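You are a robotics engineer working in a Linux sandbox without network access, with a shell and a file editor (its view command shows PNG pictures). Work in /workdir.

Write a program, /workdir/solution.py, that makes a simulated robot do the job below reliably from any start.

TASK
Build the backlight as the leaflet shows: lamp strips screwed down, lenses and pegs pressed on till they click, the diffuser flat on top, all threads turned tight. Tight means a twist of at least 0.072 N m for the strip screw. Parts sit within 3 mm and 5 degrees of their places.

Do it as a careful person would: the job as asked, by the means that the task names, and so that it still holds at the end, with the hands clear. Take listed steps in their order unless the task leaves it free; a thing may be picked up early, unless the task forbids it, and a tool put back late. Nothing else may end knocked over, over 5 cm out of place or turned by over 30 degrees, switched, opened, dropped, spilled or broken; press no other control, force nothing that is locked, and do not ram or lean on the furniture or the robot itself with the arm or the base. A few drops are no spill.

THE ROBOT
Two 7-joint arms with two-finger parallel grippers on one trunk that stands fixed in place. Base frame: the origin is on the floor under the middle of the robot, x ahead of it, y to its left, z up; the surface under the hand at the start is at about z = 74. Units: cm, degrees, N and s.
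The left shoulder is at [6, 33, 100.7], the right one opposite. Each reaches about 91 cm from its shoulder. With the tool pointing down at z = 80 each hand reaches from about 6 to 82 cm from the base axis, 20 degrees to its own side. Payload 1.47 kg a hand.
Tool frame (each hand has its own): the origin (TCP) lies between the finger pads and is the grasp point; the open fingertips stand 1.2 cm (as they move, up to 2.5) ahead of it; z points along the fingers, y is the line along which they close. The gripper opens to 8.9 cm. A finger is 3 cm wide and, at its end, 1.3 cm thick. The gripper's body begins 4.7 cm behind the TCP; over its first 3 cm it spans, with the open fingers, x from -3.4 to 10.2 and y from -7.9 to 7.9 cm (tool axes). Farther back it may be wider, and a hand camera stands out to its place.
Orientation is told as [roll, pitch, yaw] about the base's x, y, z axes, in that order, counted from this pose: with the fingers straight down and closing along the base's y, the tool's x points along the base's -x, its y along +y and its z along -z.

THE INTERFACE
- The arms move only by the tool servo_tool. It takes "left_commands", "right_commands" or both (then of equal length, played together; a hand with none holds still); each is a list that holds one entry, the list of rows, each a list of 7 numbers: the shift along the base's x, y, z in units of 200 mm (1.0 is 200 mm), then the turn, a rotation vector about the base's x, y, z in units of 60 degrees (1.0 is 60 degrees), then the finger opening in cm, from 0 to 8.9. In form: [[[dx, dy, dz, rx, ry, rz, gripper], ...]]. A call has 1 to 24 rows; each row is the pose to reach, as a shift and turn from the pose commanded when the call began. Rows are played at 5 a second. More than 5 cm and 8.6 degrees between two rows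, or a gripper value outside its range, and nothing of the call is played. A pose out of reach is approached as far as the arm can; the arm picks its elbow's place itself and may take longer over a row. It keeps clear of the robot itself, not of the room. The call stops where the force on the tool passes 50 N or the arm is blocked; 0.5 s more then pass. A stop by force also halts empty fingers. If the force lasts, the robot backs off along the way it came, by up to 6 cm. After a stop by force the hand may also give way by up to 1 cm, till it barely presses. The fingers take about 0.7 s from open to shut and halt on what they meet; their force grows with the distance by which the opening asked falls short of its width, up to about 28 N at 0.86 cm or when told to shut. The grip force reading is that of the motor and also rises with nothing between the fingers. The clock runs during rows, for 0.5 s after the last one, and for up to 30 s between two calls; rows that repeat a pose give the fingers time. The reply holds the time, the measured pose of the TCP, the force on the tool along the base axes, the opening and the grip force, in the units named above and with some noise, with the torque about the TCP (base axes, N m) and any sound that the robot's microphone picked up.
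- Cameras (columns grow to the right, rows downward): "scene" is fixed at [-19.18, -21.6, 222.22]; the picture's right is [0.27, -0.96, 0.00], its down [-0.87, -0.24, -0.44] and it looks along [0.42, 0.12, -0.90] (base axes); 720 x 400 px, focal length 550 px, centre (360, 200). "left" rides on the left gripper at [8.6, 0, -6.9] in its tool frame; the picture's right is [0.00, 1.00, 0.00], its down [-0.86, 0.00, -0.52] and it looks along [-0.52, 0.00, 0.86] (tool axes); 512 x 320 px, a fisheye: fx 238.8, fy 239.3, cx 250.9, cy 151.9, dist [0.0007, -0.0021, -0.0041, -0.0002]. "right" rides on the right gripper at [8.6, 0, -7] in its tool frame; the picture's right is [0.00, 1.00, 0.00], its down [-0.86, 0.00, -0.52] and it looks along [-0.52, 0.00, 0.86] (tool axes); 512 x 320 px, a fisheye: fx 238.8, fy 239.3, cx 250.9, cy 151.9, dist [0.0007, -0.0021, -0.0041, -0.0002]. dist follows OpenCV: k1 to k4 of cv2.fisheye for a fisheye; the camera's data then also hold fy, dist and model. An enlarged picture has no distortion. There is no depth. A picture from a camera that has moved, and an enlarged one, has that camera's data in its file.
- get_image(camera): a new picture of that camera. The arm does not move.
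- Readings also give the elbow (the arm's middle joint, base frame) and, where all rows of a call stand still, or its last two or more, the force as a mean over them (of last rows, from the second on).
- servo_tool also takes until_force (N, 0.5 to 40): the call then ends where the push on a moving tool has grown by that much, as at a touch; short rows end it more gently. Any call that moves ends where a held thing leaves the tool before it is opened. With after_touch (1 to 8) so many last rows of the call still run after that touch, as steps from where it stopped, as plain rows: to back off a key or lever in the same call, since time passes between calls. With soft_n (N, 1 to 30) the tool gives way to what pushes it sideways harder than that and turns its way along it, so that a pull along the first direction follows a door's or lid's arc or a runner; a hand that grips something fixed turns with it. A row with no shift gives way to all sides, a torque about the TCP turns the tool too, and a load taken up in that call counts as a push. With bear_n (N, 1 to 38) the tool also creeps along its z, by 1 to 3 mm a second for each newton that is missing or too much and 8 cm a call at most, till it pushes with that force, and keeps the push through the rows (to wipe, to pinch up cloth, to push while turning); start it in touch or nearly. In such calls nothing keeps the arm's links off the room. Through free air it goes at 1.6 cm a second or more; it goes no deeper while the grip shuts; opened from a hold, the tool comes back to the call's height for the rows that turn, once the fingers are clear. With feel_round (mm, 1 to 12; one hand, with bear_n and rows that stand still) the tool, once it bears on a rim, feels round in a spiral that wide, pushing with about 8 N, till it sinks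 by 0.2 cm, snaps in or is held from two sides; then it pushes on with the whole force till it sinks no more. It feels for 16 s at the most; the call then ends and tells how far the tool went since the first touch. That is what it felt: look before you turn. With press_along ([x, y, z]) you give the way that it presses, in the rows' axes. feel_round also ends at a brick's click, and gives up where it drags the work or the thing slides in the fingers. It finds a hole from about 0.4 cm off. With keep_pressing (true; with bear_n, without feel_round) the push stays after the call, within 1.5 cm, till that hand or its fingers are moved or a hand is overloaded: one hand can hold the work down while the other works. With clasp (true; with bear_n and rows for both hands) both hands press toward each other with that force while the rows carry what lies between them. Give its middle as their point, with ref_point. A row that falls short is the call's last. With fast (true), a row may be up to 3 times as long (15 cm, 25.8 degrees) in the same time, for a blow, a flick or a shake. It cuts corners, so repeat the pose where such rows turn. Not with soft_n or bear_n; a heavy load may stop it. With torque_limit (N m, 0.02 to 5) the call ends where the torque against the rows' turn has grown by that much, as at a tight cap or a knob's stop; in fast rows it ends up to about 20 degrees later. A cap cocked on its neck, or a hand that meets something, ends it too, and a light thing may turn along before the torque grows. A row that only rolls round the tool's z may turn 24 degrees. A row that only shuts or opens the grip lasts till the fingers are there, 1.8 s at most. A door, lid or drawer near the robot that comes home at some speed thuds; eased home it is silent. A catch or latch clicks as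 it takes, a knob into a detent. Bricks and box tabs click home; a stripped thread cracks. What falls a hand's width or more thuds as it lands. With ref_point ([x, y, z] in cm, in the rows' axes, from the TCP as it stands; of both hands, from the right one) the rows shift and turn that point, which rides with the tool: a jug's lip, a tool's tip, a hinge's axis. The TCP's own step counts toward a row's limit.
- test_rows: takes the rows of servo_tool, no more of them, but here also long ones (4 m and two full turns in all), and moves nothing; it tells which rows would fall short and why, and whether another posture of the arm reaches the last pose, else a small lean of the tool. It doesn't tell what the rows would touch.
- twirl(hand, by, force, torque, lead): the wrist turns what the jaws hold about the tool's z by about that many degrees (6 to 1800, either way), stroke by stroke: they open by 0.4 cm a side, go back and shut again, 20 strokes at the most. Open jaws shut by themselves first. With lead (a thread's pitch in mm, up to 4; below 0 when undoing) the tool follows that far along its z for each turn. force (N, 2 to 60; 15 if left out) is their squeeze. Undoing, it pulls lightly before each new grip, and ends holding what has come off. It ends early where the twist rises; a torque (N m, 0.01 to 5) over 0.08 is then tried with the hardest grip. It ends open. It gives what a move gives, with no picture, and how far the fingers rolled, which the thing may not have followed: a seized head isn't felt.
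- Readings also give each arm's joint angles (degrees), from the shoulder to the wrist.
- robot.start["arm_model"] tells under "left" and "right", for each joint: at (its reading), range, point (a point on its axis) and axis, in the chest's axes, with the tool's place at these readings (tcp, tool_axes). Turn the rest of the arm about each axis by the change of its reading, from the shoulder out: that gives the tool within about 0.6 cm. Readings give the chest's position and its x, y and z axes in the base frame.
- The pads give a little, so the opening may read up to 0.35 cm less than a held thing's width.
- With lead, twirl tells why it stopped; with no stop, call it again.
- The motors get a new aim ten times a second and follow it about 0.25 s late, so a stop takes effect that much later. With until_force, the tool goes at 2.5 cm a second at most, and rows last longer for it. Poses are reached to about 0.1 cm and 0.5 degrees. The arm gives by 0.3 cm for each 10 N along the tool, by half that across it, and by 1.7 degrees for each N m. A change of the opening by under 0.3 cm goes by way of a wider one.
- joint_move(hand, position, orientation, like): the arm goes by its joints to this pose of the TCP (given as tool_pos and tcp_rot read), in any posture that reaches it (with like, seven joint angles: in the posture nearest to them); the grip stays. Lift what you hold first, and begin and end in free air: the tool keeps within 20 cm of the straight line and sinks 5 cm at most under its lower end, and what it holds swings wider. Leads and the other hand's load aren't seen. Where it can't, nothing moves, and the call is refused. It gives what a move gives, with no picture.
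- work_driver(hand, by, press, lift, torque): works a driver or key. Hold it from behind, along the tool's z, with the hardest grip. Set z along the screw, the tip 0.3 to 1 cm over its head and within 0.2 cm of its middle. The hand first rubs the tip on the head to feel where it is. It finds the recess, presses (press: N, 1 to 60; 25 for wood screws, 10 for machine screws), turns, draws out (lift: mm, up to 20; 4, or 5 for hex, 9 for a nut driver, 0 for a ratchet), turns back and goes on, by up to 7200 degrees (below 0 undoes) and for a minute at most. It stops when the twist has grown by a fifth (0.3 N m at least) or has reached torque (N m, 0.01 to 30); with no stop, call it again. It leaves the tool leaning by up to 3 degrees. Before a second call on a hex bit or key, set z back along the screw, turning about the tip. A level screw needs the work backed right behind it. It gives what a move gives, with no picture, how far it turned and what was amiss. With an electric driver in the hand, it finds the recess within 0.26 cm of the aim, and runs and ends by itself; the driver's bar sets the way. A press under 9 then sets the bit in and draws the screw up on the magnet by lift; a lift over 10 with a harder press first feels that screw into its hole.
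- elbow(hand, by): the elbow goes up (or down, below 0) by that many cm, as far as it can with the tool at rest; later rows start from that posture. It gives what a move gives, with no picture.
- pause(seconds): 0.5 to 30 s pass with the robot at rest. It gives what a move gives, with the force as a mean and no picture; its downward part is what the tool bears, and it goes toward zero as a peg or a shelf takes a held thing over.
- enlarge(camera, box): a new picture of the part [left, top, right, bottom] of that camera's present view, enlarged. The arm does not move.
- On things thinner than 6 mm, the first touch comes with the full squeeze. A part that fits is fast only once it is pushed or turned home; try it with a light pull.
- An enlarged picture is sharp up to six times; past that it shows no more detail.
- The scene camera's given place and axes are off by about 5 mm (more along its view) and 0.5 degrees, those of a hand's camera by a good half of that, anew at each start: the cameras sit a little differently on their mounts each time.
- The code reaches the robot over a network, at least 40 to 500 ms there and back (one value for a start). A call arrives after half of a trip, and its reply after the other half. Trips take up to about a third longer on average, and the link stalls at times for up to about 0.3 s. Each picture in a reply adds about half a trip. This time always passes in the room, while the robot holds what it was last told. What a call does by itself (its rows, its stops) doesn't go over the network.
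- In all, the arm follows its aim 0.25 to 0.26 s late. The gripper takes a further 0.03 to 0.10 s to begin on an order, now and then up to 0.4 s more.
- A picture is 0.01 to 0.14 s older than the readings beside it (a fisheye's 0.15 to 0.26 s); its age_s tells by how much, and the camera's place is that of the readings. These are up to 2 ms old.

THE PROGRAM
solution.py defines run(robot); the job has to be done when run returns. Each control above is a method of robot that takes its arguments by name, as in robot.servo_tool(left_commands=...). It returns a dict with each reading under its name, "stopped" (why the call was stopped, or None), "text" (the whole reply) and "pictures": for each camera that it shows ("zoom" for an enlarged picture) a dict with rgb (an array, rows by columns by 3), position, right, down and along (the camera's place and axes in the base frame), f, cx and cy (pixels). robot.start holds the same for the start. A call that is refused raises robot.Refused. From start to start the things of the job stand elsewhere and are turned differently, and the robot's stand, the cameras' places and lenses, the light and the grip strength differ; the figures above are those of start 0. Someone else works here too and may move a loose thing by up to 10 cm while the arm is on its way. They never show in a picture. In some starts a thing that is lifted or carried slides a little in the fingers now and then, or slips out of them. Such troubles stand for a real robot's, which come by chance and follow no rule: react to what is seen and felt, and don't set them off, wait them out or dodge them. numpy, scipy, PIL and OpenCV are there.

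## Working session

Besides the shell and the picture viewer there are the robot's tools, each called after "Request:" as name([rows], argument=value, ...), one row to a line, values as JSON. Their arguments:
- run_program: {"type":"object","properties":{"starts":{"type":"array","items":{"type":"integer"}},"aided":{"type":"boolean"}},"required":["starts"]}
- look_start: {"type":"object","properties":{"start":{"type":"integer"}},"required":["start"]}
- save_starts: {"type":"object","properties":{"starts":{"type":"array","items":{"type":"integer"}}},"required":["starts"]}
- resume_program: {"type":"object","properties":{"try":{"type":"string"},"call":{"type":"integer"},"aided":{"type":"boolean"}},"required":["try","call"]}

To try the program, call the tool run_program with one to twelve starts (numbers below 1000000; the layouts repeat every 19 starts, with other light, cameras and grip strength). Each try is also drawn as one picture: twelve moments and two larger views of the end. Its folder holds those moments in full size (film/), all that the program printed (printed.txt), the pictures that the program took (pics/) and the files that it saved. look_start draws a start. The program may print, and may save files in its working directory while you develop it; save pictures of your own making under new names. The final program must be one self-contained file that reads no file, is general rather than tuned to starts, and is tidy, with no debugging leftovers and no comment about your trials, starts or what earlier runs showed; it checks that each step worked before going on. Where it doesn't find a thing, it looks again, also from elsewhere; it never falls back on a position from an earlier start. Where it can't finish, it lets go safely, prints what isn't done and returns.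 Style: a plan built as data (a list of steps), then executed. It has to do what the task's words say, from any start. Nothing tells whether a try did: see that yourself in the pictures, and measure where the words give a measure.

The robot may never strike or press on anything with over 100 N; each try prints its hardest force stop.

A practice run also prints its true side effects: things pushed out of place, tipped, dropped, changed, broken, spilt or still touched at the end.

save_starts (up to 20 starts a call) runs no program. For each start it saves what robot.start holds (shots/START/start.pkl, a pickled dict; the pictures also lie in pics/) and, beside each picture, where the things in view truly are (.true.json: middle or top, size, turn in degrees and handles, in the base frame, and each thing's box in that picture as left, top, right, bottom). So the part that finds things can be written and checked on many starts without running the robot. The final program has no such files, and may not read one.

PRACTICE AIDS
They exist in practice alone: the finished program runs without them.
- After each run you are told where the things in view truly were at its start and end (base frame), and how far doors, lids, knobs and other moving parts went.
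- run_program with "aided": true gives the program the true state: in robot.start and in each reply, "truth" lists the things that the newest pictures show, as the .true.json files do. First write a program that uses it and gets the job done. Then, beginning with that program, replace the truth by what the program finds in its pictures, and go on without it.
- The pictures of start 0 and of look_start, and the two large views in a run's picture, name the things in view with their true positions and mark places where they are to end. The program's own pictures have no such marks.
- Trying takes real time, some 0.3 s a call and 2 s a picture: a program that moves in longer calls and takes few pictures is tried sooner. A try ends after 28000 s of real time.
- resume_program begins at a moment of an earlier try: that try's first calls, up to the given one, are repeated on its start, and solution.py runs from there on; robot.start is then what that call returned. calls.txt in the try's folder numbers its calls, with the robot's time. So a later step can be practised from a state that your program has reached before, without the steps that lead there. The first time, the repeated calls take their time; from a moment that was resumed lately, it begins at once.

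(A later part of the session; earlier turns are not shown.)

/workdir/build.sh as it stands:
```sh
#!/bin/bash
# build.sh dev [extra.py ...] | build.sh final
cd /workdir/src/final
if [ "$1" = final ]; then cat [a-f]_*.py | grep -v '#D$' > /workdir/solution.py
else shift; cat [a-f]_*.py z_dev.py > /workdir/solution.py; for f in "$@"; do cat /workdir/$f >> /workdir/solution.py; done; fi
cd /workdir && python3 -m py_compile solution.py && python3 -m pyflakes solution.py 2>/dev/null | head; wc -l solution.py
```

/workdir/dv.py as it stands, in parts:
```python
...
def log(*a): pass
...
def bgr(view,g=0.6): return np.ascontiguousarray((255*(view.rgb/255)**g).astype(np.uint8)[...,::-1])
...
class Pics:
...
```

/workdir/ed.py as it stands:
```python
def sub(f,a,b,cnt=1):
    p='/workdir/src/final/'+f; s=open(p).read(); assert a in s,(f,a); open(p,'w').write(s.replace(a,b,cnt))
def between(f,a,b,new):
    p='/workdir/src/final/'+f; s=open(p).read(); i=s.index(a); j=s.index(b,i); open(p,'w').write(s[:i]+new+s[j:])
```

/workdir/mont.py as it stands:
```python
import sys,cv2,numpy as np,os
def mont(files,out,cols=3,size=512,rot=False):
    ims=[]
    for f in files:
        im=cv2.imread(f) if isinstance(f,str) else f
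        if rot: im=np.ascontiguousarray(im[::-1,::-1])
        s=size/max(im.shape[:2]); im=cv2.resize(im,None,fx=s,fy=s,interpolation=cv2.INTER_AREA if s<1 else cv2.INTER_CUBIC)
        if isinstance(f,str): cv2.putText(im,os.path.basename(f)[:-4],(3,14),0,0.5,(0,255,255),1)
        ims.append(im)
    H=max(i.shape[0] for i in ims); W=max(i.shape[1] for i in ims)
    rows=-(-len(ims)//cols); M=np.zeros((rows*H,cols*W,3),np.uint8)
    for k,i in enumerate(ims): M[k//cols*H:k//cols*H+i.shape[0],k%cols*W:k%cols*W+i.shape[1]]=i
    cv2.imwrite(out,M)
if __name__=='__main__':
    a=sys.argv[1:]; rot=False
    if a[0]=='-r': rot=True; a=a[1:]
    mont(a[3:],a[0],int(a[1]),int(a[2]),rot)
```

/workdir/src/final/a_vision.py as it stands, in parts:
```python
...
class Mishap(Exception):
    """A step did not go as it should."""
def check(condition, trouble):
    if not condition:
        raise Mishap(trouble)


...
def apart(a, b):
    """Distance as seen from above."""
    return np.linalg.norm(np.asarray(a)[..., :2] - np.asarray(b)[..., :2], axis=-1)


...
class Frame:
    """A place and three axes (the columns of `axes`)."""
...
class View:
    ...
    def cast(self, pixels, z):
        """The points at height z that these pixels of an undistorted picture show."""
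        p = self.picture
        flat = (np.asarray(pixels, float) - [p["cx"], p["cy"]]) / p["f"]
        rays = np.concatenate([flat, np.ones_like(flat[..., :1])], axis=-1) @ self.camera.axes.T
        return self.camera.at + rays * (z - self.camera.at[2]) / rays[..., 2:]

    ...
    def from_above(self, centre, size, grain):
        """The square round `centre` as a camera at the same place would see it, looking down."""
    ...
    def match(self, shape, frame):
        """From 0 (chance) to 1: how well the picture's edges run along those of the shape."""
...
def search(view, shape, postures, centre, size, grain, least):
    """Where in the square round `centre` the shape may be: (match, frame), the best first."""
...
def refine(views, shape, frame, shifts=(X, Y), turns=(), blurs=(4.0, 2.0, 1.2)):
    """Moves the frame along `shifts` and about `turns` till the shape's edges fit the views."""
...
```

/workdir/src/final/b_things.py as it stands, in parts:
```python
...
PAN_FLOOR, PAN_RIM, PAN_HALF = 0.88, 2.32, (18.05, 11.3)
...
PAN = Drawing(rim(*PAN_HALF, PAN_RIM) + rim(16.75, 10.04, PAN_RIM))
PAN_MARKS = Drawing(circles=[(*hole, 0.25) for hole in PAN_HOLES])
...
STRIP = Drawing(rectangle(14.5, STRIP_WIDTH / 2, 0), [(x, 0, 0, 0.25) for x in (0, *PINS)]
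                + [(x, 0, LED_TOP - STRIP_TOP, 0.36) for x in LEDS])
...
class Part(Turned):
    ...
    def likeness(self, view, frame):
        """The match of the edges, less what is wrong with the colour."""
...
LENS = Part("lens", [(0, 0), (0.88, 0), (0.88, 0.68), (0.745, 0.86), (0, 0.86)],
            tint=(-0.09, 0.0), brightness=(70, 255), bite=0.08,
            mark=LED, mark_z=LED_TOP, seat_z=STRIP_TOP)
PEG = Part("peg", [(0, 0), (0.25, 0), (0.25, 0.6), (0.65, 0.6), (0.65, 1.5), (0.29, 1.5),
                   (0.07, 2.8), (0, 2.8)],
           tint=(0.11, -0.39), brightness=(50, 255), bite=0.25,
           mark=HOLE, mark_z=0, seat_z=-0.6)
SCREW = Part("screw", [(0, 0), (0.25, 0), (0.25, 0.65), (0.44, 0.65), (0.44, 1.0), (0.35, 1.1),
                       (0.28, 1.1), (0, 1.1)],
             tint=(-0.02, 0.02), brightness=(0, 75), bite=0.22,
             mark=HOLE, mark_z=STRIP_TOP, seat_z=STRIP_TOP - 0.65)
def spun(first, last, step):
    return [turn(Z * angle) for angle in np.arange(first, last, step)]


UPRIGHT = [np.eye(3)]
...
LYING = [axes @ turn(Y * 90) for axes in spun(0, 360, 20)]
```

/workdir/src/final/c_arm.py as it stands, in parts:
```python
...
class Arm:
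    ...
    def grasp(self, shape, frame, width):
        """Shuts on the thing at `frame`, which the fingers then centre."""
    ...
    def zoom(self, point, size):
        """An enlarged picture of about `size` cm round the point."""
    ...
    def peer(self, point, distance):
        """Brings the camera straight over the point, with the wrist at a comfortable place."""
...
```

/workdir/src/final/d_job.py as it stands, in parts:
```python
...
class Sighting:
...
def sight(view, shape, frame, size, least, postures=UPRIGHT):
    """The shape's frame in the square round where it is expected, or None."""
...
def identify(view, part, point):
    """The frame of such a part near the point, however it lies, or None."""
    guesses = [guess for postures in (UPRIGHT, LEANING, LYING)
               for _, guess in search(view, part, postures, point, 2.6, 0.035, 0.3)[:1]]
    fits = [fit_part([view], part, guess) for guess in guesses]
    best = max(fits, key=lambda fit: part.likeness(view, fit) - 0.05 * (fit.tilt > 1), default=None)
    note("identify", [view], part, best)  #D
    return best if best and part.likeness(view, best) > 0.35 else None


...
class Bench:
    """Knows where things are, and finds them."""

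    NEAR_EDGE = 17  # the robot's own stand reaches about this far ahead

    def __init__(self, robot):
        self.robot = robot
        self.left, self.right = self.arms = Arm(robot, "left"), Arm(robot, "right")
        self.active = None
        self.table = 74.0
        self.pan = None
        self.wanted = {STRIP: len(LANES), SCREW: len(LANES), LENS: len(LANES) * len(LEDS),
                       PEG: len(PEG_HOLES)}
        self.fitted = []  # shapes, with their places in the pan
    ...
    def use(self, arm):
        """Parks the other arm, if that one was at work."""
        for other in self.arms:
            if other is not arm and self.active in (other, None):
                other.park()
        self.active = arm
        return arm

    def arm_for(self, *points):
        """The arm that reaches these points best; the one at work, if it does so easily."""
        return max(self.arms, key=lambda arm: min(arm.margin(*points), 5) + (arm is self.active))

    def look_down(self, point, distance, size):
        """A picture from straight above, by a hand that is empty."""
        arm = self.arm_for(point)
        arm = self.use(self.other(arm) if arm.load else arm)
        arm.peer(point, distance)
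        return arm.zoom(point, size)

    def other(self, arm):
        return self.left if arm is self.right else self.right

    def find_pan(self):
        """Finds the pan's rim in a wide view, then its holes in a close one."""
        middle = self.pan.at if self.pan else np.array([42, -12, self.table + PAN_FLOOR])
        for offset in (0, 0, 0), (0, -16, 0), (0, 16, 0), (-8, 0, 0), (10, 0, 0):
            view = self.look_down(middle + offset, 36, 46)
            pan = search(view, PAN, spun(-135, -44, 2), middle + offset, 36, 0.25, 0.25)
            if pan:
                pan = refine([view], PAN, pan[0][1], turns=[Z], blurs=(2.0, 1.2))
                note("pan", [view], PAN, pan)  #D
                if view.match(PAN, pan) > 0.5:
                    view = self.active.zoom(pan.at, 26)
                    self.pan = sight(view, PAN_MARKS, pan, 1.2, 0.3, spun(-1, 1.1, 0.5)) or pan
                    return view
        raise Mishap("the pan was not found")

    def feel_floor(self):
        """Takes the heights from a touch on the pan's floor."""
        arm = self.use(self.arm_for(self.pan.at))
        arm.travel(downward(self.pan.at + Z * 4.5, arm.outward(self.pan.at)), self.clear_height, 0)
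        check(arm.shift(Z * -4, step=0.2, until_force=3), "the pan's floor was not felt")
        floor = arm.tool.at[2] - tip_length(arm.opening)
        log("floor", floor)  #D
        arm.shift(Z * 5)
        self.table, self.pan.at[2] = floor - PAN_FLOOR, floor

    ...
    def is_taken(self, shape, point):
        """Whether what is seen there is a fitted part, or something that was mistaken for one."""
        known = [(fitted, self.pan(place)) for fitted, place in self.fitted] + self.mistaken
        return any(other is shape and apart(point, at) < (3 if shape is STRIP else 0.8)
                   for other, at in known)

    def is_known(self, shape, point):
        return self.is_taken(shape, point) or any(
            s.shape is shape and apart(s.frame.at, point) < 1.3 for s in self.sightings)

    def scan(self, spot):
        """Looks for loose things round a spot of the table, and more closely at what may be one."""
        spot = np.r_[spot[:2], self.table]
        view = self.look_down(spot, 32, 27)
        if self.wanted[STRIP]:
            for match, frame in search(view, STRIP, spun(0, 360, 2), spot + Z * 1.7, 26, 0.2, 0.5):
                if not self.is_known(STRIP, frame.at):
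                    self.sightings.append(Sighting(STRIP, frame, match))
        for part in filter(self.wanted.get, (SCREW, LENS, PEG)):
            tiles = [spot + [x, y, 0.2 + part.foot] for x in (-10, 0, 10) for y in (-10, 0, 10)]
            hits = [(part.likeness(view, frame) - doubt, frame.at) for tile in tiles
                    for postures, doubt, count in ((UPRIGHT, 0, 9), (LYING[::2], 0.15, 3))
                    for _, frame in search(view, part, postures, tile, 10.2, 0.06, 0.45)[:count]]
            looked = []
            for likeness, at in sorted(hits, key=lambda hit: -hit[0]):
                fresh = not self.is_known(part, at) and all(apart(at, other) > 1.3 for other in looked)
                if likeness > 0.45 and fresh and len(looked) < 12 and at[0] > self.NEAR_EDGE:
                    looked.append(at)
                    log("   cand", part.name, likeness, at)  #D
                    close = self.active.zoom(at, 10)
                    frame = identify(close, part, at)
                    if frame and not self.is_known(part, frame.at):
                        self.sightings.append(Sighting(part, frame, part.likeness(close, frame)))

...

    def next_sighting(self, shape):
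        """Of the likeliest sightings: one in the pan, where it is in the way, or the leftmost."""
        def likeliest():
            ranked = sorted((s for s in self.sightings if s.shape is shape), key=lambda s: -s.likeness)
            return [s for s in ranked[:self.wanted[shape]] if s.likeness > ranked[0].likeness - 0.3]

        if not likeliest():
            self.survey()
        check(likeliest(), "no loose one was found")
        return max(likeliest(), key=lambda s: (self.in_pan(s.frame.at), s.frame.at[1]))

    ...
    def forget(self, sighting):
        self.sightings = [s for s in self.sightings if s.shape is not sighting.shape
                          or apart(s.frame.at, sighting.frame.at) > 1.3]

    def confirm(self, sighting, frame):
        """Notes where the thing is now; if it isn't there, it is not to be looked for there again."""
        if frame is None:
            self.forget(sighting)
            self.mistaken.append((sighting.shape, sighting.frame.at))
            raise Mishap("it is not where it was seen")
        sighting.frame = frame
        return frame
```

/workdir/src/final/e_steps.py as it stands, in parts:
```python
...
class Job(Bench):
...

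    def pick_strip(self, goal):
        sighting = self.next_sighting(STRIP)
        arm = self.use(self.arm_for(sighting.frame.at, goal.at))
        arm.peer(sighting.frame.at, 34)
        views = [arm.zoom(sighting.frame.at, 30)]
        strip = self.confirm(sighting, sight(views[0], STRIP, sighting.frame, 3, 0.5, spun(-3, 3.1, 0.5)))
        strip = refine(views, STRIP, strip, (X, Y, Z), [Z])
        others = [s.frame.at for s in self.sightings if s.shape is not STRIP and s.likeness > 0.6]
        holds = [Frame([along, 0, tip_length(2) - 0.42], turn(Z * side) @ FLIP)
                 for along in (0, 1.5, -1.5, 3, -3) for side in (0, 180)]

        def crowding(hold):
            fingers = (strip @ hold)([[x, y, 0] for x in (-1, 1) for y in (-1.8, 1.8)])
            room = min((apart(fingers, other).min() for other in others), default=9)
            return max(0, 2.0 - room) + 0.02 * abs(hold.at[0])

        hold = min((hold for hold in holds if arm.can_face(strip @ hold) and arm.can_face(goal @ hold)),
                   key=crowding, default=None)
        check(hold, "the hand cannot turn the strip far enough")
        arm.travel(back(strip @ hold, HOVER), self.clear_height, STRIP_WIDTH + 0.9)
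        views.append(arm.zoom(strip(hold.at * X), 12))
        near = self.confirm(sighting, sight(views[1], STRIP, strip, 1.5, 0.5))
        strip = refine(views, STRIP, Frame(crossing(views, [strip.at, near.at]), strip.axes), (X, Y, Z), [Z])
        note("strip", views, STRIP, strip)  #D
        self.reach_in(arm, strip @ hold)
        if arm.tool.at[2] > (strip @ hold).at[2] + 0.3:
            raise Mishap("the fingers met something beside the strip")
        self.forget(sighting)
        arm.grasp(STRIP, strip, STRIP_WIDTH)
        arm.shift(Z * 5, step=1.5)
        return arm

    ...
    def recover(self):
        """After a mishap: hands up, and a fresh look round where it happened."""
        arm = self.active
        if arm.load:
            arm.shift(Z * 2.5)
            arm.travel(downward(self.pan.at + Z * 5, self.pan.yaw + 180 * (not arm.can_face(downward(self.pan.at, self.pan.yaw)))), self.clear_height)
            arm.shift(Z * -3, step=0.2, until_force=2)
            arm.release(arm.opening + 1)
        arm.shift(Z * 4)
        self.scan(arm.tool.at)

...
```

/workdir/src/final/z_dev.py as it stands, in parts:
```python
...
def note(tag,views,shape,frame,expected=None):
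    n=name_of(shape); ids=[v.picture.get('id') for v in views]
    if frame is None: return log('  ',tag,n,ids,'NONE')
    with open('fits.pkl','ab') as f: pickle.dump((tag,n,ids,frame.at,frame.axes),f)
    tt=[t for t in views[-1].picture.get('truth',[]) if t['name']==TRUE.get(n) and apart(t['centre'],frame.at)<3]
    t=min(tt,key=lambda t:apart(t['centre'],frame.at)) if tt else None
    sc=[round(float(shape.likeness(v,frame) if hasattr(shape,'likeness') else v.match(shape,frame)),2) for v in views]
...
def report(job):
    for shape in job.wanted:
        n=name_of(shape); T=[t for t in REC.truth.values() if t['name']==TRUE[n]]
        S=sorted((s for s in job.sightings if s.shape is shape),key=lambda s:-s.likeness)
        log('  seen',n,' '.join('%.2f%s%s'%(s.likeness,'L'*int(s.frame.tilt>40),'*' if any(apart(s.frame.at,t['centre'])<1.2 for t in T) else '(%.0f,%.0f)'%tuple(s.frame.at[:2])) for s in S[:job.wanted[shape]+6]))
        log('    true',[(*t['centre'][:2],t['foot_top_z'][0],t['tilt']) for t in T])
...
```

View /workdir/tmp/a.png

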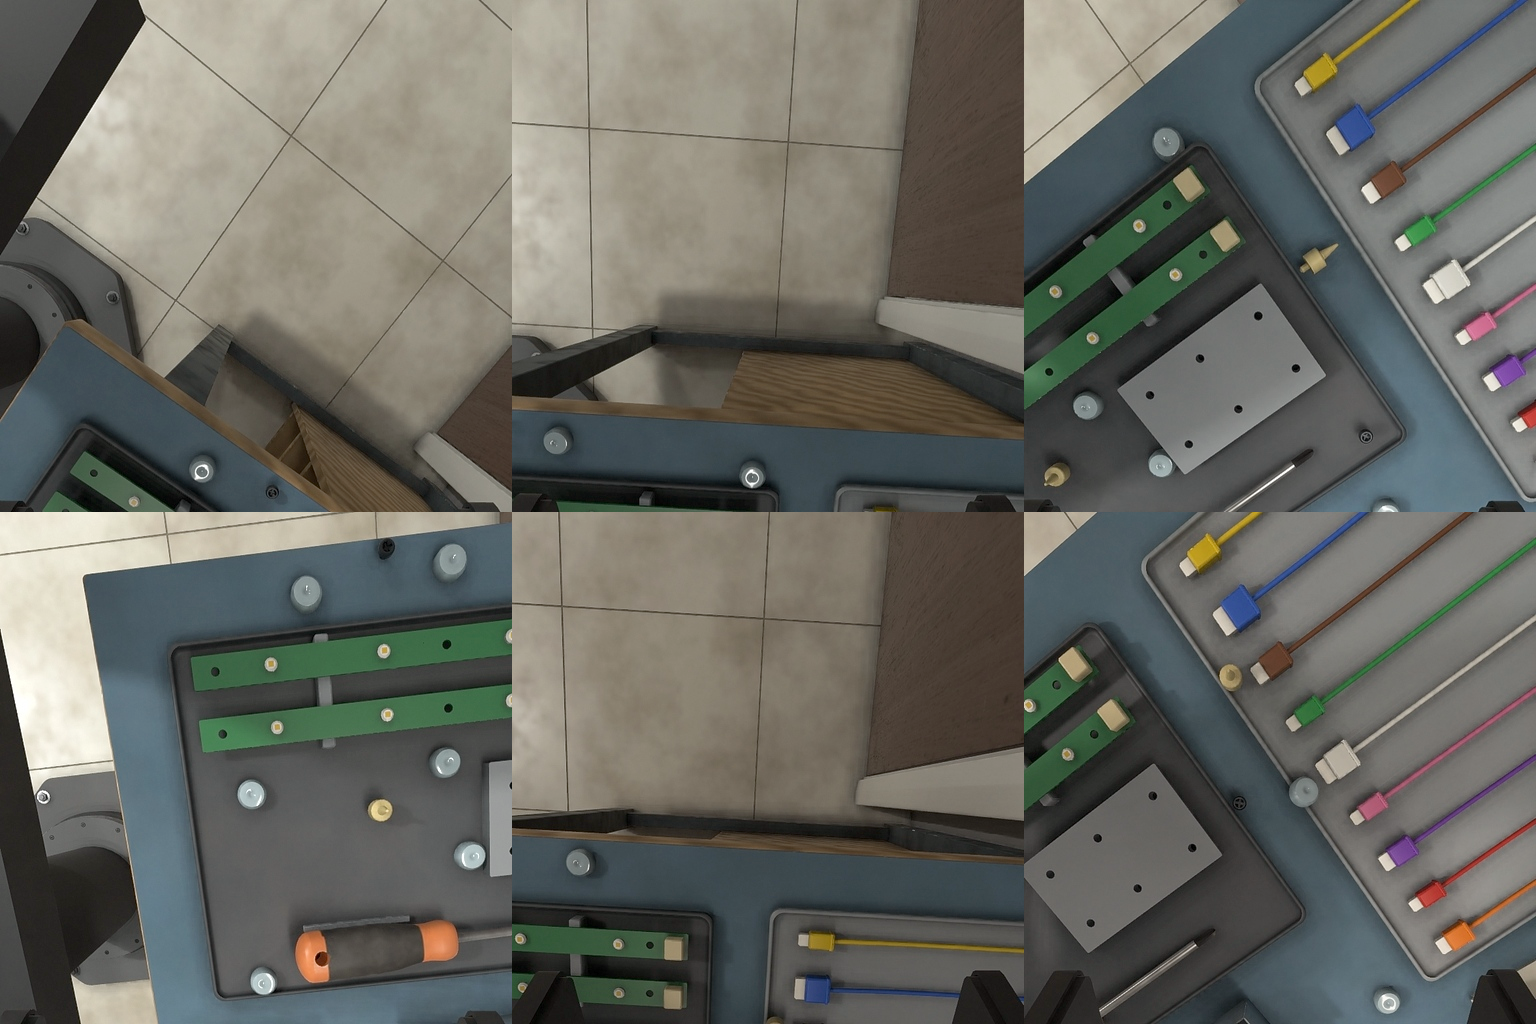

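```bash
cd /workdir && cat > tmp/ev1.py <<'E'
from dv import *
TRUE={'lens':'lamp lens','peg':'support peg','screw':'strip screw'}
SP=((33, 36), (59, 36), (59, 13), (33, 13), (33, -10), (59, -10), (59, -33), (33, -33))
for r in ['017_start2','017_start7','017_start12','017_start14']:
    P=Pics(r); ids=[i for i in P.d if i>14 and P.d[i]['f']<900]
    T={}
    for i in P.d:
        for t in P.d[i]['truth']: T[t['name'],tuple(np.round(t['centre'],0))]=t
    print(r)
    for part in SCREW,LENS,PEG:
        t0=time.time()
        TT=[t for t in T.values() if t['name']==TRUE[part.name]]
        H=[]
        for i,sp in zip(ids,SP):
            view=P[i]; spot=np.r_[sp,74.0]
            tiles = [spot + [x, y, 0.2 + part.foot] for x in (-10, 0, 10) for y in (-10, 0, 10)]
            for tile in tiles:
                for postures, tag, count in ((UPRIGHT, '', 9), (LYING, 'L', 3)):
                    for m,frame in search(view, part, postures, tile, 10.2, 0.06, 0.4)[:count]:
                        f=refine([view],part,frame,turns=[Z]*(tag=='L'),blurs=(1.2,))
                        H.append((part.likeness(view,f),part.likeness(view,frame),tag,f.at,i))
        H.sort(key=lambda h:-h[0]); K=[]
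        for h in H:
            if all(apart(h[3],k[3])>1.3 or h[2]!=k[2] for k in K): K.append(h)
        for tag in '','L':
          print('  ',part.name,tag,' '.join('%.2f/%.2f%s'%(h[0],h[1],'*' if any(apart(h[3],t['centre'])<1.2 for t in TT) else '(%.0f,%.0f)'%tuple(h[3][:2])) for h in [k for k in K if k[2]==tag][:len(TT)+(7 if not tag else 4)]),round(time.time()-t0))
        print('      true',[(*t['centre'][:2],t['tilt']) for t in TT if t['tilt']>3 or part is SCREW])
E
python3 < tmp/ev1.py
```

```text
017_start2
   screw  0.93/0.91(52,14) 0.91/0.79(52,18) 0.82/0.81(44,14) 0.81/0.78(48,14) 0.81/0.77(48,18) 0.81/0.82(50,34) 0.79/0.79(47,27) 0.78/0.80(44,18) 0.78/0.77(47,21) 34
   screw L 0.61/0.60(71,35) 0.59/0.53(70,-6) 0.58/0.55(60,26) 0.56/0.54(60,5) 0.55/0.53(47,21) 0.54/0.52* 34
      true [(37.6, 12.1, 0), (55.2, 18.9, 0)]
   lens  0.97/0.97* 0.97/0.96* 0.97/0.95* 0.95/0.95* 0.94/0.91* 0.93/0.93* 0.91/0.91* 0.87/0.86* 0.56/0.56(41,-33) 0.55/0.53(28,-18) 0.52/0.52(63,13) 0.50/0.50(47,37) 0.50/0.46(62,13) 0.46/0.47(44,3) 0.46/0.47(27,34) 31
   lens L 0.70/0.60(67,12) 0.69/0.62(65,12) 0.69/0.52* 0.68/0.65(28,-32) 0.67/0.59(62,-21) 0.67/0.58(63,-20) 0.65/0.56(29,1) 0.65/0.52(30,-31) 0.65/0.61(42,-32) 0.63/0.62* 0.62/-1.70(47,9) 0.61/0.59(62,-5) 31
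      true []
   peg  0.85/0.85* 0.83/0.83* 0.81/0.81* 0.54/0.54(53,23) 0.52/0.54(53,25) 0.50/0.52(58,15) 0.49/0.52(71,-17) 0.03/-0.01(34,30) -0.03/-0.11(57,10) -0.06/-0.15(62,-1) 33
   peg L 0.64/0.47(58,15) -0.21/-0.24(62,23) -0.30/-0.31(61,-24) -0.46/-0.45(33,24) -1.20/-1.22(55,24) 33
      true []
017_start7
   screw  0.94/0.95(57,14) 0.93/0.90(53,14) 0.91/0.94(57,18) 0.90/0.84(53,18) 0.87/0.80(49,13) 0.82/0.79(52,27) 0.82/0.79(38,21) 0.80/0.81(49,17) 0.79/0.79(52,21) 32
   screw L 0.61/0.50(68,14) 0.58/0.57(54,34) 0.57/0.56(48,34) 0.55/0.50(24,13) 0.54/0.46(22,29) 0.54/0.48(59,22) 32
      true [(62.9, 21.0, 0), (63.3, 14.5, 0)]
   lens  0.98/0.98* 0.98/0.98* 0.97/0.97* 0.97/0.97* 0.96/0.96* 0.95/0.95* 0.94/0.88* 0.92/0.87* 0.59/0.63(68,12) 0.59/0.58(29,34) 0.56/0.55(31,-19) 0.55/0.55(67,12) 0.54/0.53(67,23) 0.54/0.54(67,36) 0.53/0.53(59,25) 30
   lens L 0.71/0.59(71,12) 0.70/0.70(32,-11) 0.70/0.70(32,-19) 0.69/0.70(32,-23) 0.68/0.67(44,34) 0.68/0.61(68,-6) 0.67/0.66(32,-0) 0.66/0.62(35,35) 0.66/0.52(51,-32) 0.64/0.62(32,2) 0.63/0.64(71,-17) 0.63/0.59(31,-30) 30
      true []
   peg  0.92/0.86* 0.85/0.81* 0.84/0.77* 0.81/0.70* 0.32/0.32(58,23) 0.32/0.31(58,26) -0.05/0.05(67,-2) -0.08/-0.07(61,-8) -0.09/-0.17(67,2) -0.13/-0.12(61,-21) -0.19/-0.17(47,-27) 31
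   peg L -1.03/-1.09(60,27) -2.62/-2.60(48,33) 31
      true []
017_start12
   screw  0.93/0.89(52,17) 0.92/0.92(52,13) 0.88/0.87(48,13) 0.85/0.86(44,13) 0.82/0.82(48,17) 0.81/0.81(50,34) 0.78/0.80(44,17) 0.76/0.78(55,27) 0.75/0.73(47,21) 31
   screw L 0.62/0.59(70,34) 0.58/0.52(60,5) 0.56/0.51(63,13) 0.53/0.35(28,-34) 0.50/0.51(47,21) 0.50/0.27(30,-34) 31
      true [(34.6, 12.1, 0), (56.4, 14.0, 0)]
   lens  0.98/0.98* 0.98/0.98* 0.97/0.97* 0.96/0.96* 0.95/0.95* 0.95/0.95* 0.95/0.95* 0.93/0.93* 0.54/0.53(43,-33) 0.52/0.50(62,23) 0.51/0.52(63,12) 0.43/0.43(61,-3) 0.42/0.37(27,-20) 0.41/0.37(61,27) 0.40/0.39(47,36) 30
   lens L 0.70/0.61(47,-32) 0.65/0.62* 0.64/0.64(63,-7) 0.62/0.52(65,-6) 0.62/0.54(63,-21) 0.59/0.53(30,-21) 0.57/0.60(64,-38) 0.57/0.55(65,-18) 0.56/0.55(47,24) 0.55/0.52(70,-45) 0.52/0.49(72,-33) 0.51/0.48(29,-28) 30
      true [(60.2, 12.2, 24)]
   peg  0.87/0.75* 0.86/0.80(27,9) 0.84/0.81* 0.78/0.79* 0.56/0.57(53,25) 0.54/0.52(53,23) 0.34/0.42(71,-18) 0.02/0.02(70,-44) 0.01/-0.04(34,30) -0.00/-0.01(33,-3) 31
   peg L -0.33/-0.34(64,-7) -0.34/-0.37(33,24) -1.92/-1.89(63,-1) 31
      true []
017_start14
   screw  0.97/0.97(57,13) 0.93/0.88(53,9) 0.93/0.90(53,13) 0.91/0.94(57,9) 0.88/0.87(49,13) 0.83/0.83(52,22) 0.80/0.75(49,9) 0.80/0.81* 0.76/0.75* 32
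   screw L 0.56/0.44(20,29) 0.55/0.45(50,15) 0.54/0.48(44,22) 0.51/0.49(61,6) 0.50/0.53(52,33) 0.50/0.56(61,14) 32
      true [(41.9, 26.3, 0), (58.4, 2.2, 0)]
   lens  0.99/0.99* 0.97/0.97* 0.97/0.97* 0.96/0.95* 0.96/0.96* 0.95/0.95* 0.93/0.93* 0.93/0.92* 0.57/0.55(67,18) 0.51/0.51(67,7) 0.51/0.59(68,7) 0.50/0.49(29,-18) 0.48/0.47(45,-40) 0.45/0.42(66,-7) 0.43/0.41(24,-13) 30
   lens L 0.70/0.64(32,-18) 0.67/0.69* 0.63/0.62(31,-35) 0.63/0.60(31,-9) 0.62/0.63(31,-37) 0.61/0.55* 0.61/0.57* 0.58/0.57* 0.58/0.59(67,18) 0.57/0.54(31,-28) 0.57/0.55(31,-39) 0.57/0.44(47,33) 30
      true []
   peg  0.87/0.86* 0.85/0.86* 0.80/0.82(41,12) 0.51/0.51(58,21) -0.06/-0.33(67,-3) -0.07/-0.09(67,11) -0.08/-0.10(37,25) -0.08/-0.04(59,24) -0.10/-0.11(35,-9) -0.15/-0.14(67,0) 30
   peg L 0.65/0.63* -2.52/-2.61(60,33) 30
      true [(62.4, 13.2, 90)]
```

```bash
cd /workdir && cat > tmp/ev2.py <<'E'
from dv import *
TRUE={'lens':'lamp lens','peg':'support peg','screw':'strip screw'}
SP=((33, 36), (59, 36), (59, 13), (33, 13), (33, -10), (59, -10), (59, -33), (33, -33))
ims=[]
for r in ['017_start2','017_start7','017_start12','017_start14']:
    P=Pics(r); ids=[i for i in P.d if i>14 and P.d[i]['f']<900]
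    T={}
    for i in P.d:
        for t in P.d[i]['truth']: T[t['name'],tuple(np.round(t['centre'],0))]=t
    part=SCREW
    TT=[t for t in T.values() if t['name']==TRUE[part.name]]
    H=[]
    for i,sp in zip(ids,SP):
        view=P[i]; spot=np.r_[sp,74.0]
        tiles = [spot + [x, y, 0.2 + part.foot] for x in (-10, 0, 10) for y in (-10, 0, 10)]
        for tile in tiles:
            for m,frame in search(view, part, UPRIGHT, tile, 10.2, 0.06, 0.4)[:19]:
                H.append((part.likeness(view,frame),frame,i))
    H.sort(key=lambda h:-h[0]); K=[]
    for h in H:
        if all(apart(h[1].at,k[1].at)>1.3 for k in K): K.append(h)
    print(r,' '.join('%.2f%s'%(h[0],'*' if any(apart(h[1].at,t['centre'])<1.2 for t in TT) else '') for h in K[:32]))
    for h in K[:24]:
        v=P[h[2]].from_above(h[1].at,2.4,0.02); im=bgr(v,0.6)
        cv2.putText(im,'%.2f%s'%(h[0],'*' if any(apart(h[1].at,t['centre'])<1.2 for t in TT) else ''),(2,14),0,.5,(0,255,255),1); ims.append(im)
mont(ims,'tmp/a.png',12,120)
E
python3 < tmp/ev2.py
```

```text
017_start2 0.91 0.83 0.82 0.81 0.80 0.79 0.79 0.78 0.77 0.77 0.72 0.71 0.62* 0.62 0.60 0.58 0.55 0.54 0.52* 0.51 0.51 0.50 0.50 0.49 0.46 0.46 0.45 0.45 0.45 0.44 0.43 0.42
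017_start7 0.95 0.94 0.90 0.84 0.81 0.80 0.79 0.79 0.79 0.76 0.75* 0.75 0.74* 0.68 0.68 0.58 0.57 0.55 0.51 0.51 0.51 0.50 0.49 0.49 0.49 0.45 0.45 0.45 0.42 0.41 0.39 0.37
017_start12 0.92 0.89 0.87 0.86 0.82 0.81 0.80 0.78 0.76 0.73 0.73 0.61 0.61* 0.57 0.57 0.55 0.55 0.49 0.48 0.46 0.46 0.45 0.45 0.44 0.44 0.44 0.42 0.42 0.40 0.36 0.36 0.36*
017_start14 0.97 0.94 0.90 0.88 0.87 0.83 0.81* 0.76 0.75 0.75* 0.73 0.72 0.63 0.60 0.55 0.53 0.52 0.51 0.51 0.50 0.49 0.48 0.43 0.41 0.41 0.40 0.39 0.38 0.37 0.37 0.36 0.35
```

View /workdir/tmp/a.png

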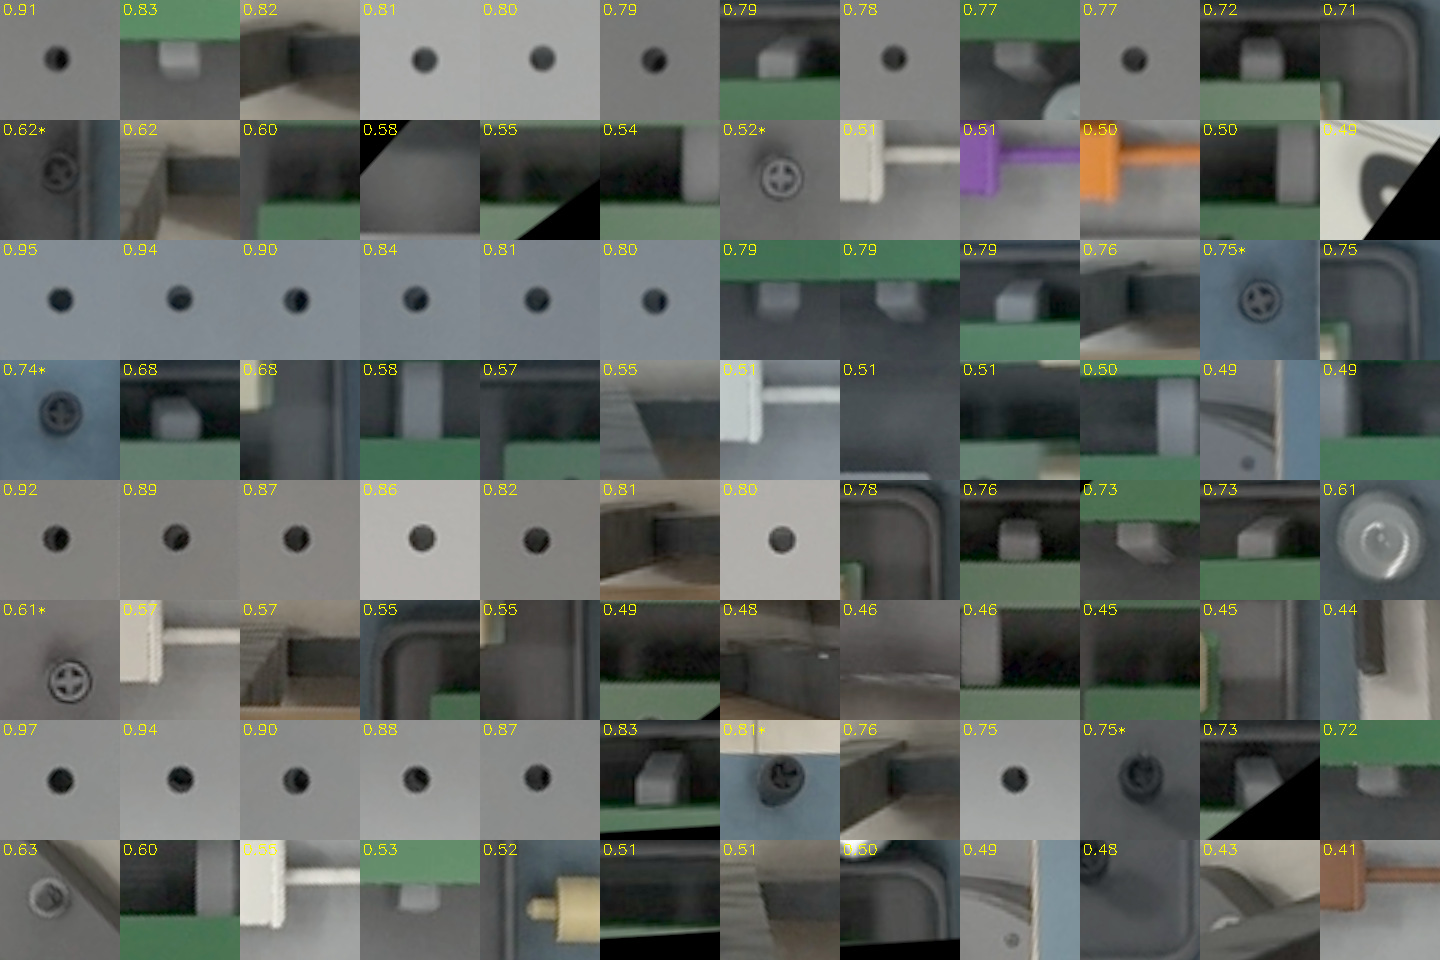

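```bash
cd /workdir && cat > tmp/ev3.py <<'E'
from dv import *
TRUE={'lens':'lamp lens','peg':'support peg','screw':'strip screw'}
SP=((33, 36), (59, 36), (59, 13), (33, 13), (33, -10), (59, -10), (59, -33), (33, -33))
def cross(w,l): return [((a*w,b*w,0),(a*w,b*l,0)) for a in(1,-1) for b in (1,-1)]+[((b*w,a*w,0),(b*l,a*w,0)) for a in(1,-1) for b in (1,-1)]
def crosses(view,centre,size,grain=0.04):
    flat=view.from_above(centre,size,grain)
    shade=np.log(flat.rgb.mean(axis=2).astype('f')+20)
    y,x=np.mgrid[-8:9,-8:9]*grain; r=np.hypot(x,y); th=np.arctan2(y,x)
    w=np.exp(-((r-0.19)/0.07)**2); w/=w.sum()
    f=lambda im,k: cv2.filter2D(im,-1,k)
    four=f(shade,w*np.cos(4*th))**2+f(shade,w*np.sin(4*th))**2
    var=f(shade**2,w)-f(shade,w)**2
    best=2*four/(var+0.03**2)
    peaks = np.argwhere((best >= cv2.dilate(best, np.ones((15, 15)))) & (best > 0.15))
    return [(best[a,b],Frame(flat.cast([b,a],centre[2])-Z*0.275)) for a,b in peaks]
ims=[]
for r in ['017_start2','017_start7','017_start12','017_start14']:
    P=Pics(r); ids=[i for i in P.d if i>14 and P.d[i]['f']<900]
    T={}
    for i in P.d:
        for t in P.d[i]['truth']: T[t['name'],tuple(np.round(t['centre'],0))]=t
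    part=SCREW
    TT=[t for t in T.values() if t['name']==TRUE[part.name]]
    H=[];t0=time.time()
    for i,sp in zip(ids,SP):
        view=P[i]; spot=np.r_[sp,74.0+1.3]
        for m,frame in crosses(view,spot,31): H.append((m,frame,i,part.likeness(view,frame)))
    H.sort(key=lambda h:-h[0]); K=[]
    for h in H:
        if all(apart(h[1].at,k[1].at)>1.3 for k in K): K.append(h)
    print(r,time.time()-t0,' '.join('%.2f/%.2f%s'%(h[0],h[3],'*' if any(apart(h[1].at,t['centre'])<1.2 for t in TT) else '') for h in K[:24]))
    for h in K[:12]:
        v=P[h[2]].from_above(h[1].at,2.4,0.02); im=bgr(v,0.6)
        cv2.putText(im,'%.2f%s'%(h[0],'*' if any(apart(h[1].at,t['centre'])<1.2 for t in TT) else ''),(2,14),0,.5,(0,255,255),1); ims.append(im)
mont(ims,'tmp/a.png',12,120)
E
python3 < tmp/ev3.py
```

```text
017_start2 8.404239892959595 0.75/-1.79 0.74/-1.68 0.74/-2.01 0.72/-1.25 0.71/-1.31 0.58/-0.70 0.46/-2.35 0.42/0.52* 0.41/-1.21 0.37/-1.63 0.37/-0.16 0.36/-1.93 0.35/-1.71 0.34/-0.09 0.33/-0.06* 0.32/-0.22 0.31/0.02 0.31/-2.19 0.31/-1.89 0.30/0.01 0.30/-2.14 0.30/-1.79 0.30/-1.92 0.29/-1.53
017_start7 8.268011808395386 0.72/-0.99 0.71/-1.46 0.70/-1.63 0.69/-1.70 0.63/-1.30 0.47/0.64* 0.43/-1.08 0.38/0.04 0.37/-1.41 0.36/0.08 0.36/-1.90 0.34/-1.00 0.33/-0.31 0.33/-1.85 0.33/-0.22 0.32/0.04 0.32/-0.15 0.32/-0.09 0.31/-1.41 0.31/-1.96 0.31/-1.85 0.31/-1.51 0.31/-2.02 0.30/-1.92
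017_start12 9.01700758934021 0.72/-1.11 0.71/-1.65 0.70/-1.11 0.69/-1.81 0.68/-0.36 0.67/-1.34 0.53/0.24* 0.51/0.15* 0.40/-1.78 0.40/-2.14 0.40/-0.48 0.39/-2.18 0.36/-0.25 0.35/-0.71 0.35/-1.69 0.35/-0.73 0.34/-0.36 0.34/0.01 0.33/-0.13 0.33/-0.04 0.33/0.15 0.32/-1.49 0.31/-0.59 0.31/-1.44
017_start14 8.753956317901611 0.71/-1.92 0.71/-1.91 0.69/-2.28 0.68/-1.67 0.67/-1.57 0.67/-1.40 0.62/-2.30 0.62/-2.85 0.42/-0.05 0.41/-1.50 0.40/-0.84 0.38/-0.83 0.37/-0.97 0.37/-0.85 0.37/-0.38 0.36/-0.02 0.36/-0.00 0.36/-0.98 0.35/-0.09 0.35/-0.95 0.34/-1.65 0.34/-0.01 0.34/-0.71 0.33/-0.17
```

View /workdir/tmp/a.png

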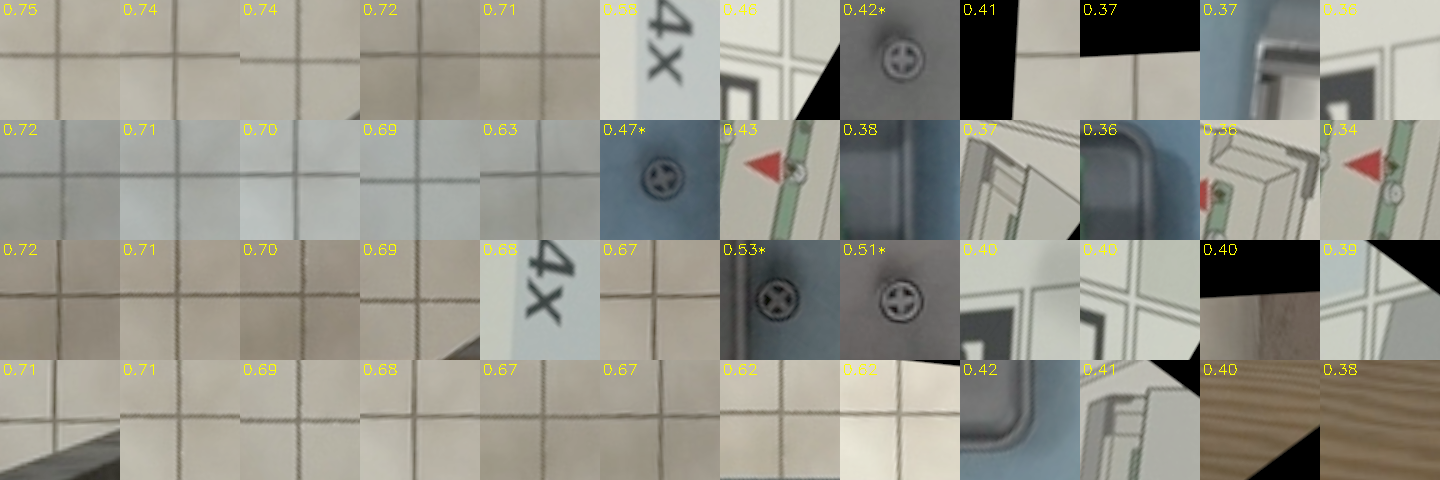

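```bash
cd /workdir && python3 - <<'E'
import json,glob,collections,numpy as np
for k in range(19):
    T={}
    for f in glob.glob(f'shots/{k}/**/*.true.json',recursive=True):
        d=json.load(open(f)); d=d if isinstance(d,list) else d.get('things',d)
        for t in d: T[t['name'],tuple(t['centre'])]=t
    pan=[t for t in T.values() if t['name']=='backlight pan'][0]['centre']
    out=[]
    for n in 'lamp strip','diffuser plate':
        out.append([ (round(t['centre'][0]-pan[0],1),round(t['centre'][1]-pan[1],1),t['yaw']) for t in T.values() if t['name']==n])
    P=np.array([[t['centre'][0],t['centre'][1]-pan[1],t['foot_top_z'][0]] for t in T.values() if t['name'] in('lamp lens','support peg','strip screw')])
    print(k,pan[:2],out,len(P),P.min(0).round(1),P.max(0).round(1))
E
```

```text
0 [37.3, -11.0] [[(2.5, 41.7, 0.0), (2.5, 38.3, 0.0)], [(1.6, -32.9, 172.0)]] 12 [22.4  4.  74. ] [58.5 45.4 74.4]
1 [39.3, -5.4] [[(5.5, 41.1, 0.0), (5.5, 37.7, 0.0)], [(3.4, -32.7, -177.0)]] 12 [27.5  5.7 74. ] [62.8 46.4 74.4]
2 [39.0, -15.4] [[(0.8, 41.1, 0.0), (0.8, 37.7, 0.0)], [(1.8, -32.6, -180.0)]] 12 [21.9 -3.8 74. ] [57.8 46.4 74.4]
3 [42.4, -9.8] [[(2.4, 40.5, 0.0), (2.4, 37.1, 0.0)], [(3.4, -33.2, -180.0)]] 12 [27.6  1.3 74. ] [65.9 43.7 74.4]
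4 [42.3, -6.0] [[(2.5, 41.7, 0.0), (2.5, 38.3, 0.0)], [(2.7, -33.0, -180.0)]] 12 [27.9  9.4 74. ] [62.8 46.8 74.8]
5 [39.3, -22.5] [[(5.5, 43.2, 0.0), (5.5, 39.8, 0.0)], [(5.2, -31.2, -179.0)]] 12 [27.3  2.5 74. ] [67.1 47.5 74.4]
6 [47.3, -16.0] [[(2.5, 41.7, 0.0), (2.5, 38.3, 0.0)], [(0.2, -32.5, 174.0)]] 12 [ 32.2 -11.7  74. ] [68.5 45.6 74.4]
7 [42.1, -14.8] [[(2.7, 40.5, 0.0), (2.7, 37.1, 0.0)], [(0.2, -34.0, 169.0)]] 12 [27.1 -6.9 74. ] [60.9 45.5 74.4]
8 [37.3, -21.0] [[(2.5, 41.7, 0.0), (2.5, 38.3, 0.0)], [(2.3, -30.9, -180.0)]] 12 [23.  -7.8 74. ] [57.7 48.3 74.4]
9 [46.4, -15.3] [[(3.4, 41.0, 0.0), (3.4, 37.6, 0.0)], [(0.5, -33.6, 177.0)]] 12 [32.2  0.6 74. ] [65.7 45.4 74.8]
10 [38.2, -25.2] [[(6.6, 40.9, 0.0), (6.6, 37.5, 0.0)], [(4.2, -33.3, 175.0)]] 12 [27.4 -5.6 73.9] [62.3 46.4 74.4]
11 [42.3, -26.0] [[(2.5, 41.7, 0.0), (2.5, 38.3, 0.0)], [(1.6, -32.7, -175.0)]] 12 [28.1  7.6 74. ] [65.  46.4 74.8]
12 [38.2, -15.7] [[(1.6, 41.4, 0.0), (1.6, 38.0, 0.0)], [(-0.2, -31.4, -180.0)]] 12 [22.1 -0.7 74. ] [60.4 46.4 74.4]
13 [42.3, -21.0] [[(2.5, 41.7, 0.0), (2.5, 38.3, 0.0)], [(2.0, -31.9, 177.0)]] 12 [27.  -0.4 74. ] [63.6 47.3 74.4]
14 [40.2, -22.0] [[(4.6, 42.7, 0.0), (4.6, 39.3, 0.0)], [(5.6, -31.0, -180.0)]] 12 [32.3 -1.9 73.8] [62.4 48.3 74.4]
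15 [41.2, -6.5] [[(3.6, 42.2, 0.0), (3.6, 38.8, 0.0)], [(3.8, -31.2, 179.0)]] 12 [27.3 -0.7 74. ] [62.1 47.3 74.4]
16 [44.1, -20.7] [[(0.7, 41.4, 0.0), (0.7, 38.0, 0.0)], [(0.8, -32.8, -179.0)]] 12 [27.2  6.9 74. ] [63.2 45.2 74.4]
17 [37.3, -26.0] [[(2.5, 41.7, 0.0), (2.5, 38.3, 0.0)], [(1.2, -32.4, -174.0)]] 12 [22.   2.6 74. ] [58.7 47.5 74.4]
18 [42.3, -6.0] [[(2.5, 41.7, 0.0), (2.5, 38.3, 0.0)], [(1.8, -32.9, 174.0)]] 12 [27.7  1.7 74. ] [63.2 45.5 74.4]
```

```bash
cd /workdir
python3 - <<'E'
from ed import *
between('d_job.py','    def look_down(self','    def other(self','''    def look_down(self, point, distance):
        """Brings the camera of an empty hand straight over the point; gives that arm."""
        arm = self.arm_for(point)
        arm = self.use(self.other(arm) if arm.load else arm)
        arm.peer(point, distance)
        return arm

''')
between('d_job.py','    def find_pan(self','    def feel_floor','''    def locate(self, shape, postures, first):
        """The frame of a large thing. It is looked for from over `first`, then all over the table."""
        lookouts = [np.array([x, y, first[2]]) for x in (36, 52) for y in range(-60, 61, 20)]
        for spot in [first, *sorted(lookouts, key=lambda spot: apart(spot, first))]:
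            view = self.look_down(spot, 36).zoom(spot, 46)
            for _, guess in search(view, shape, postures, spot, 30, 0.2, 0.25)[:4]:
                frame = refine([view], shape, guess, turns=[Z], blurs=(2.0, 1.2))
                note("locate", [view], shape, frame)  #D
                if view.match(shape, frame) > 0.5 and not self.is_taken(shape, frame.at):
                    return frame
        raise Mishap("it was not found")

    def find_pan(self):
        """Finds the pan's rim in a wide view, then its holes in a close one."""
        first = self.pan.at if self.pan else np.array([42, -14, self.table + PAN_FLOOR])
        pan = self.locate(PAN, spun(-135, -44, 2), first)
        view = self.active.zoom(pan.at, 28)
        self.pan = sight(view, PAN_MARKS, pan, 1.2, 0.3, spun(-1, 1.1, 0.5)) or pan
        return view

''')
between('d_job.py','    def scan(self','    def next_sighting','''    def scan(self, spot, postures):
        """Looks for loose parts round a spot of the table, in four enlarged pictures."""
        spot = np.r_[spot[:2], self.table + 0.2]
        arm = self.look_down(spot, 32)
        for tile in [spot + [x, y, 0] for x in (-6.7, 6.7) for y in (-6.7, 6.7)]:
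            view = arm.zoom(tile, 18)
            for part in filter(self.wanted.get, (SCREW, LENS, PEG)):
                hits = search(view, part, postures, tile + Z * part.foot, 15, part.radius / 11, 0.45)
                for _, frame in sorted(hits, key=lambda hit: -part.likeness(view, hit[1]))[:8]:
                    if not self.is_known(part, frame.at) and part.likeness(view, frame) > 0.3:
                        frame = refine([view], part, frame, turns=[Z] * (frame.tilt > 1), blurs=[1.5])
                        likeness = part.likeness(view, frame) - 0.1 * (frame.tilt > 1)
                        note("scan", [view], part, frame) if likeness > 0.5 else None  #D
                        self.sightings += [Sighting(part, frame, likeness)] * int(likeness > 0.5)

    def survey(self):
        """Scans the table till all parts are seen; the next time from other places, and harder."""
        shift = [(0, 0), (-4, 8), (3, -8)][self.surveys % 3]
        postures = UPRIGHT + LYING * (self.surveys > 0)
        self.surveys += 1
        self.sightings, self.mistaken = [], []
        for x, beside in (33, 16), (33, 40), (59, 40), (59, 16), (59, -8), (33, -8), (33, -32), (59, -32):
            self.scan(np.add([x, self.pan.at[1] + beside], shift), postures)
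            sure = [s.shape for s in self.sightings if s.likeness > 0.68]
            if all(sure.count(part) >= self.wanted[part] for part in (SCREW, LENS, PEG)):
                break
        report(self)  #D

''')
sub('d_job.py','''    NEAR_EDGE = 17  # the robot's own stand reaches about this far ahead

''','')
sub('d_job.py','part.likeness(view, best) > 0.35','part.likeness(view, best) > 0.55')
between('e_steps.py','    def pick_strip','        holds = ','''    def pick_strip(self, goal):
        strip = self.locate(STRIP, spun(0, 360, 2), np.r_[self.pan([-40, 3, 0])[:2], self.table + 1.8])
        arm = self.use(self.arm_for(strip.at, goal.at))
        arm.peer(strip.at, 34)
        views = [arm.zoom(strip.at, 31)]
        strip = sight(views[0], STRIP, strip, 3, 0.5, spun(-3, 3.1, 0.5) + spun(177, 183.1, 0.5))
        check(strip, "it is not where it was seen")
        strip = refine(views, STRIP, strip, (X, Y, Z), [Z])
        pegs = search(views[0], PEG, UPRIGHT, strip.at - Z * 0.5, 14, 0.06, 0.45)
        others = [frame.at for _, frame in pegs if PEG.likeness(views[0], frame) > 0.45]
''')
sub('e_steps.py','''        near = self.confirm(sighting, sight(views[1], STRIP, strip, 1.5, 0.5))
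''','''        near = sight(views[1], STRIP, strip, 1.5, 0.5)
        check(near, "it was moved while the hand came")
''')
sub('e_steps.py','''        self.forget(sighting)
        arm.grasp(STRIP''','''        arm.grasp(STRIP''')
sub('e_steps.py','self.scan(arm.tool.at)','self.scan(arm.tool.at, UPRIGHT + LYING)')
sub('z_dev.py','    for shape in job.wanted:','    for shape in SCREW,LENS,PEG:')
E
./build.sh dev
```

```text
1132 solution.py
```

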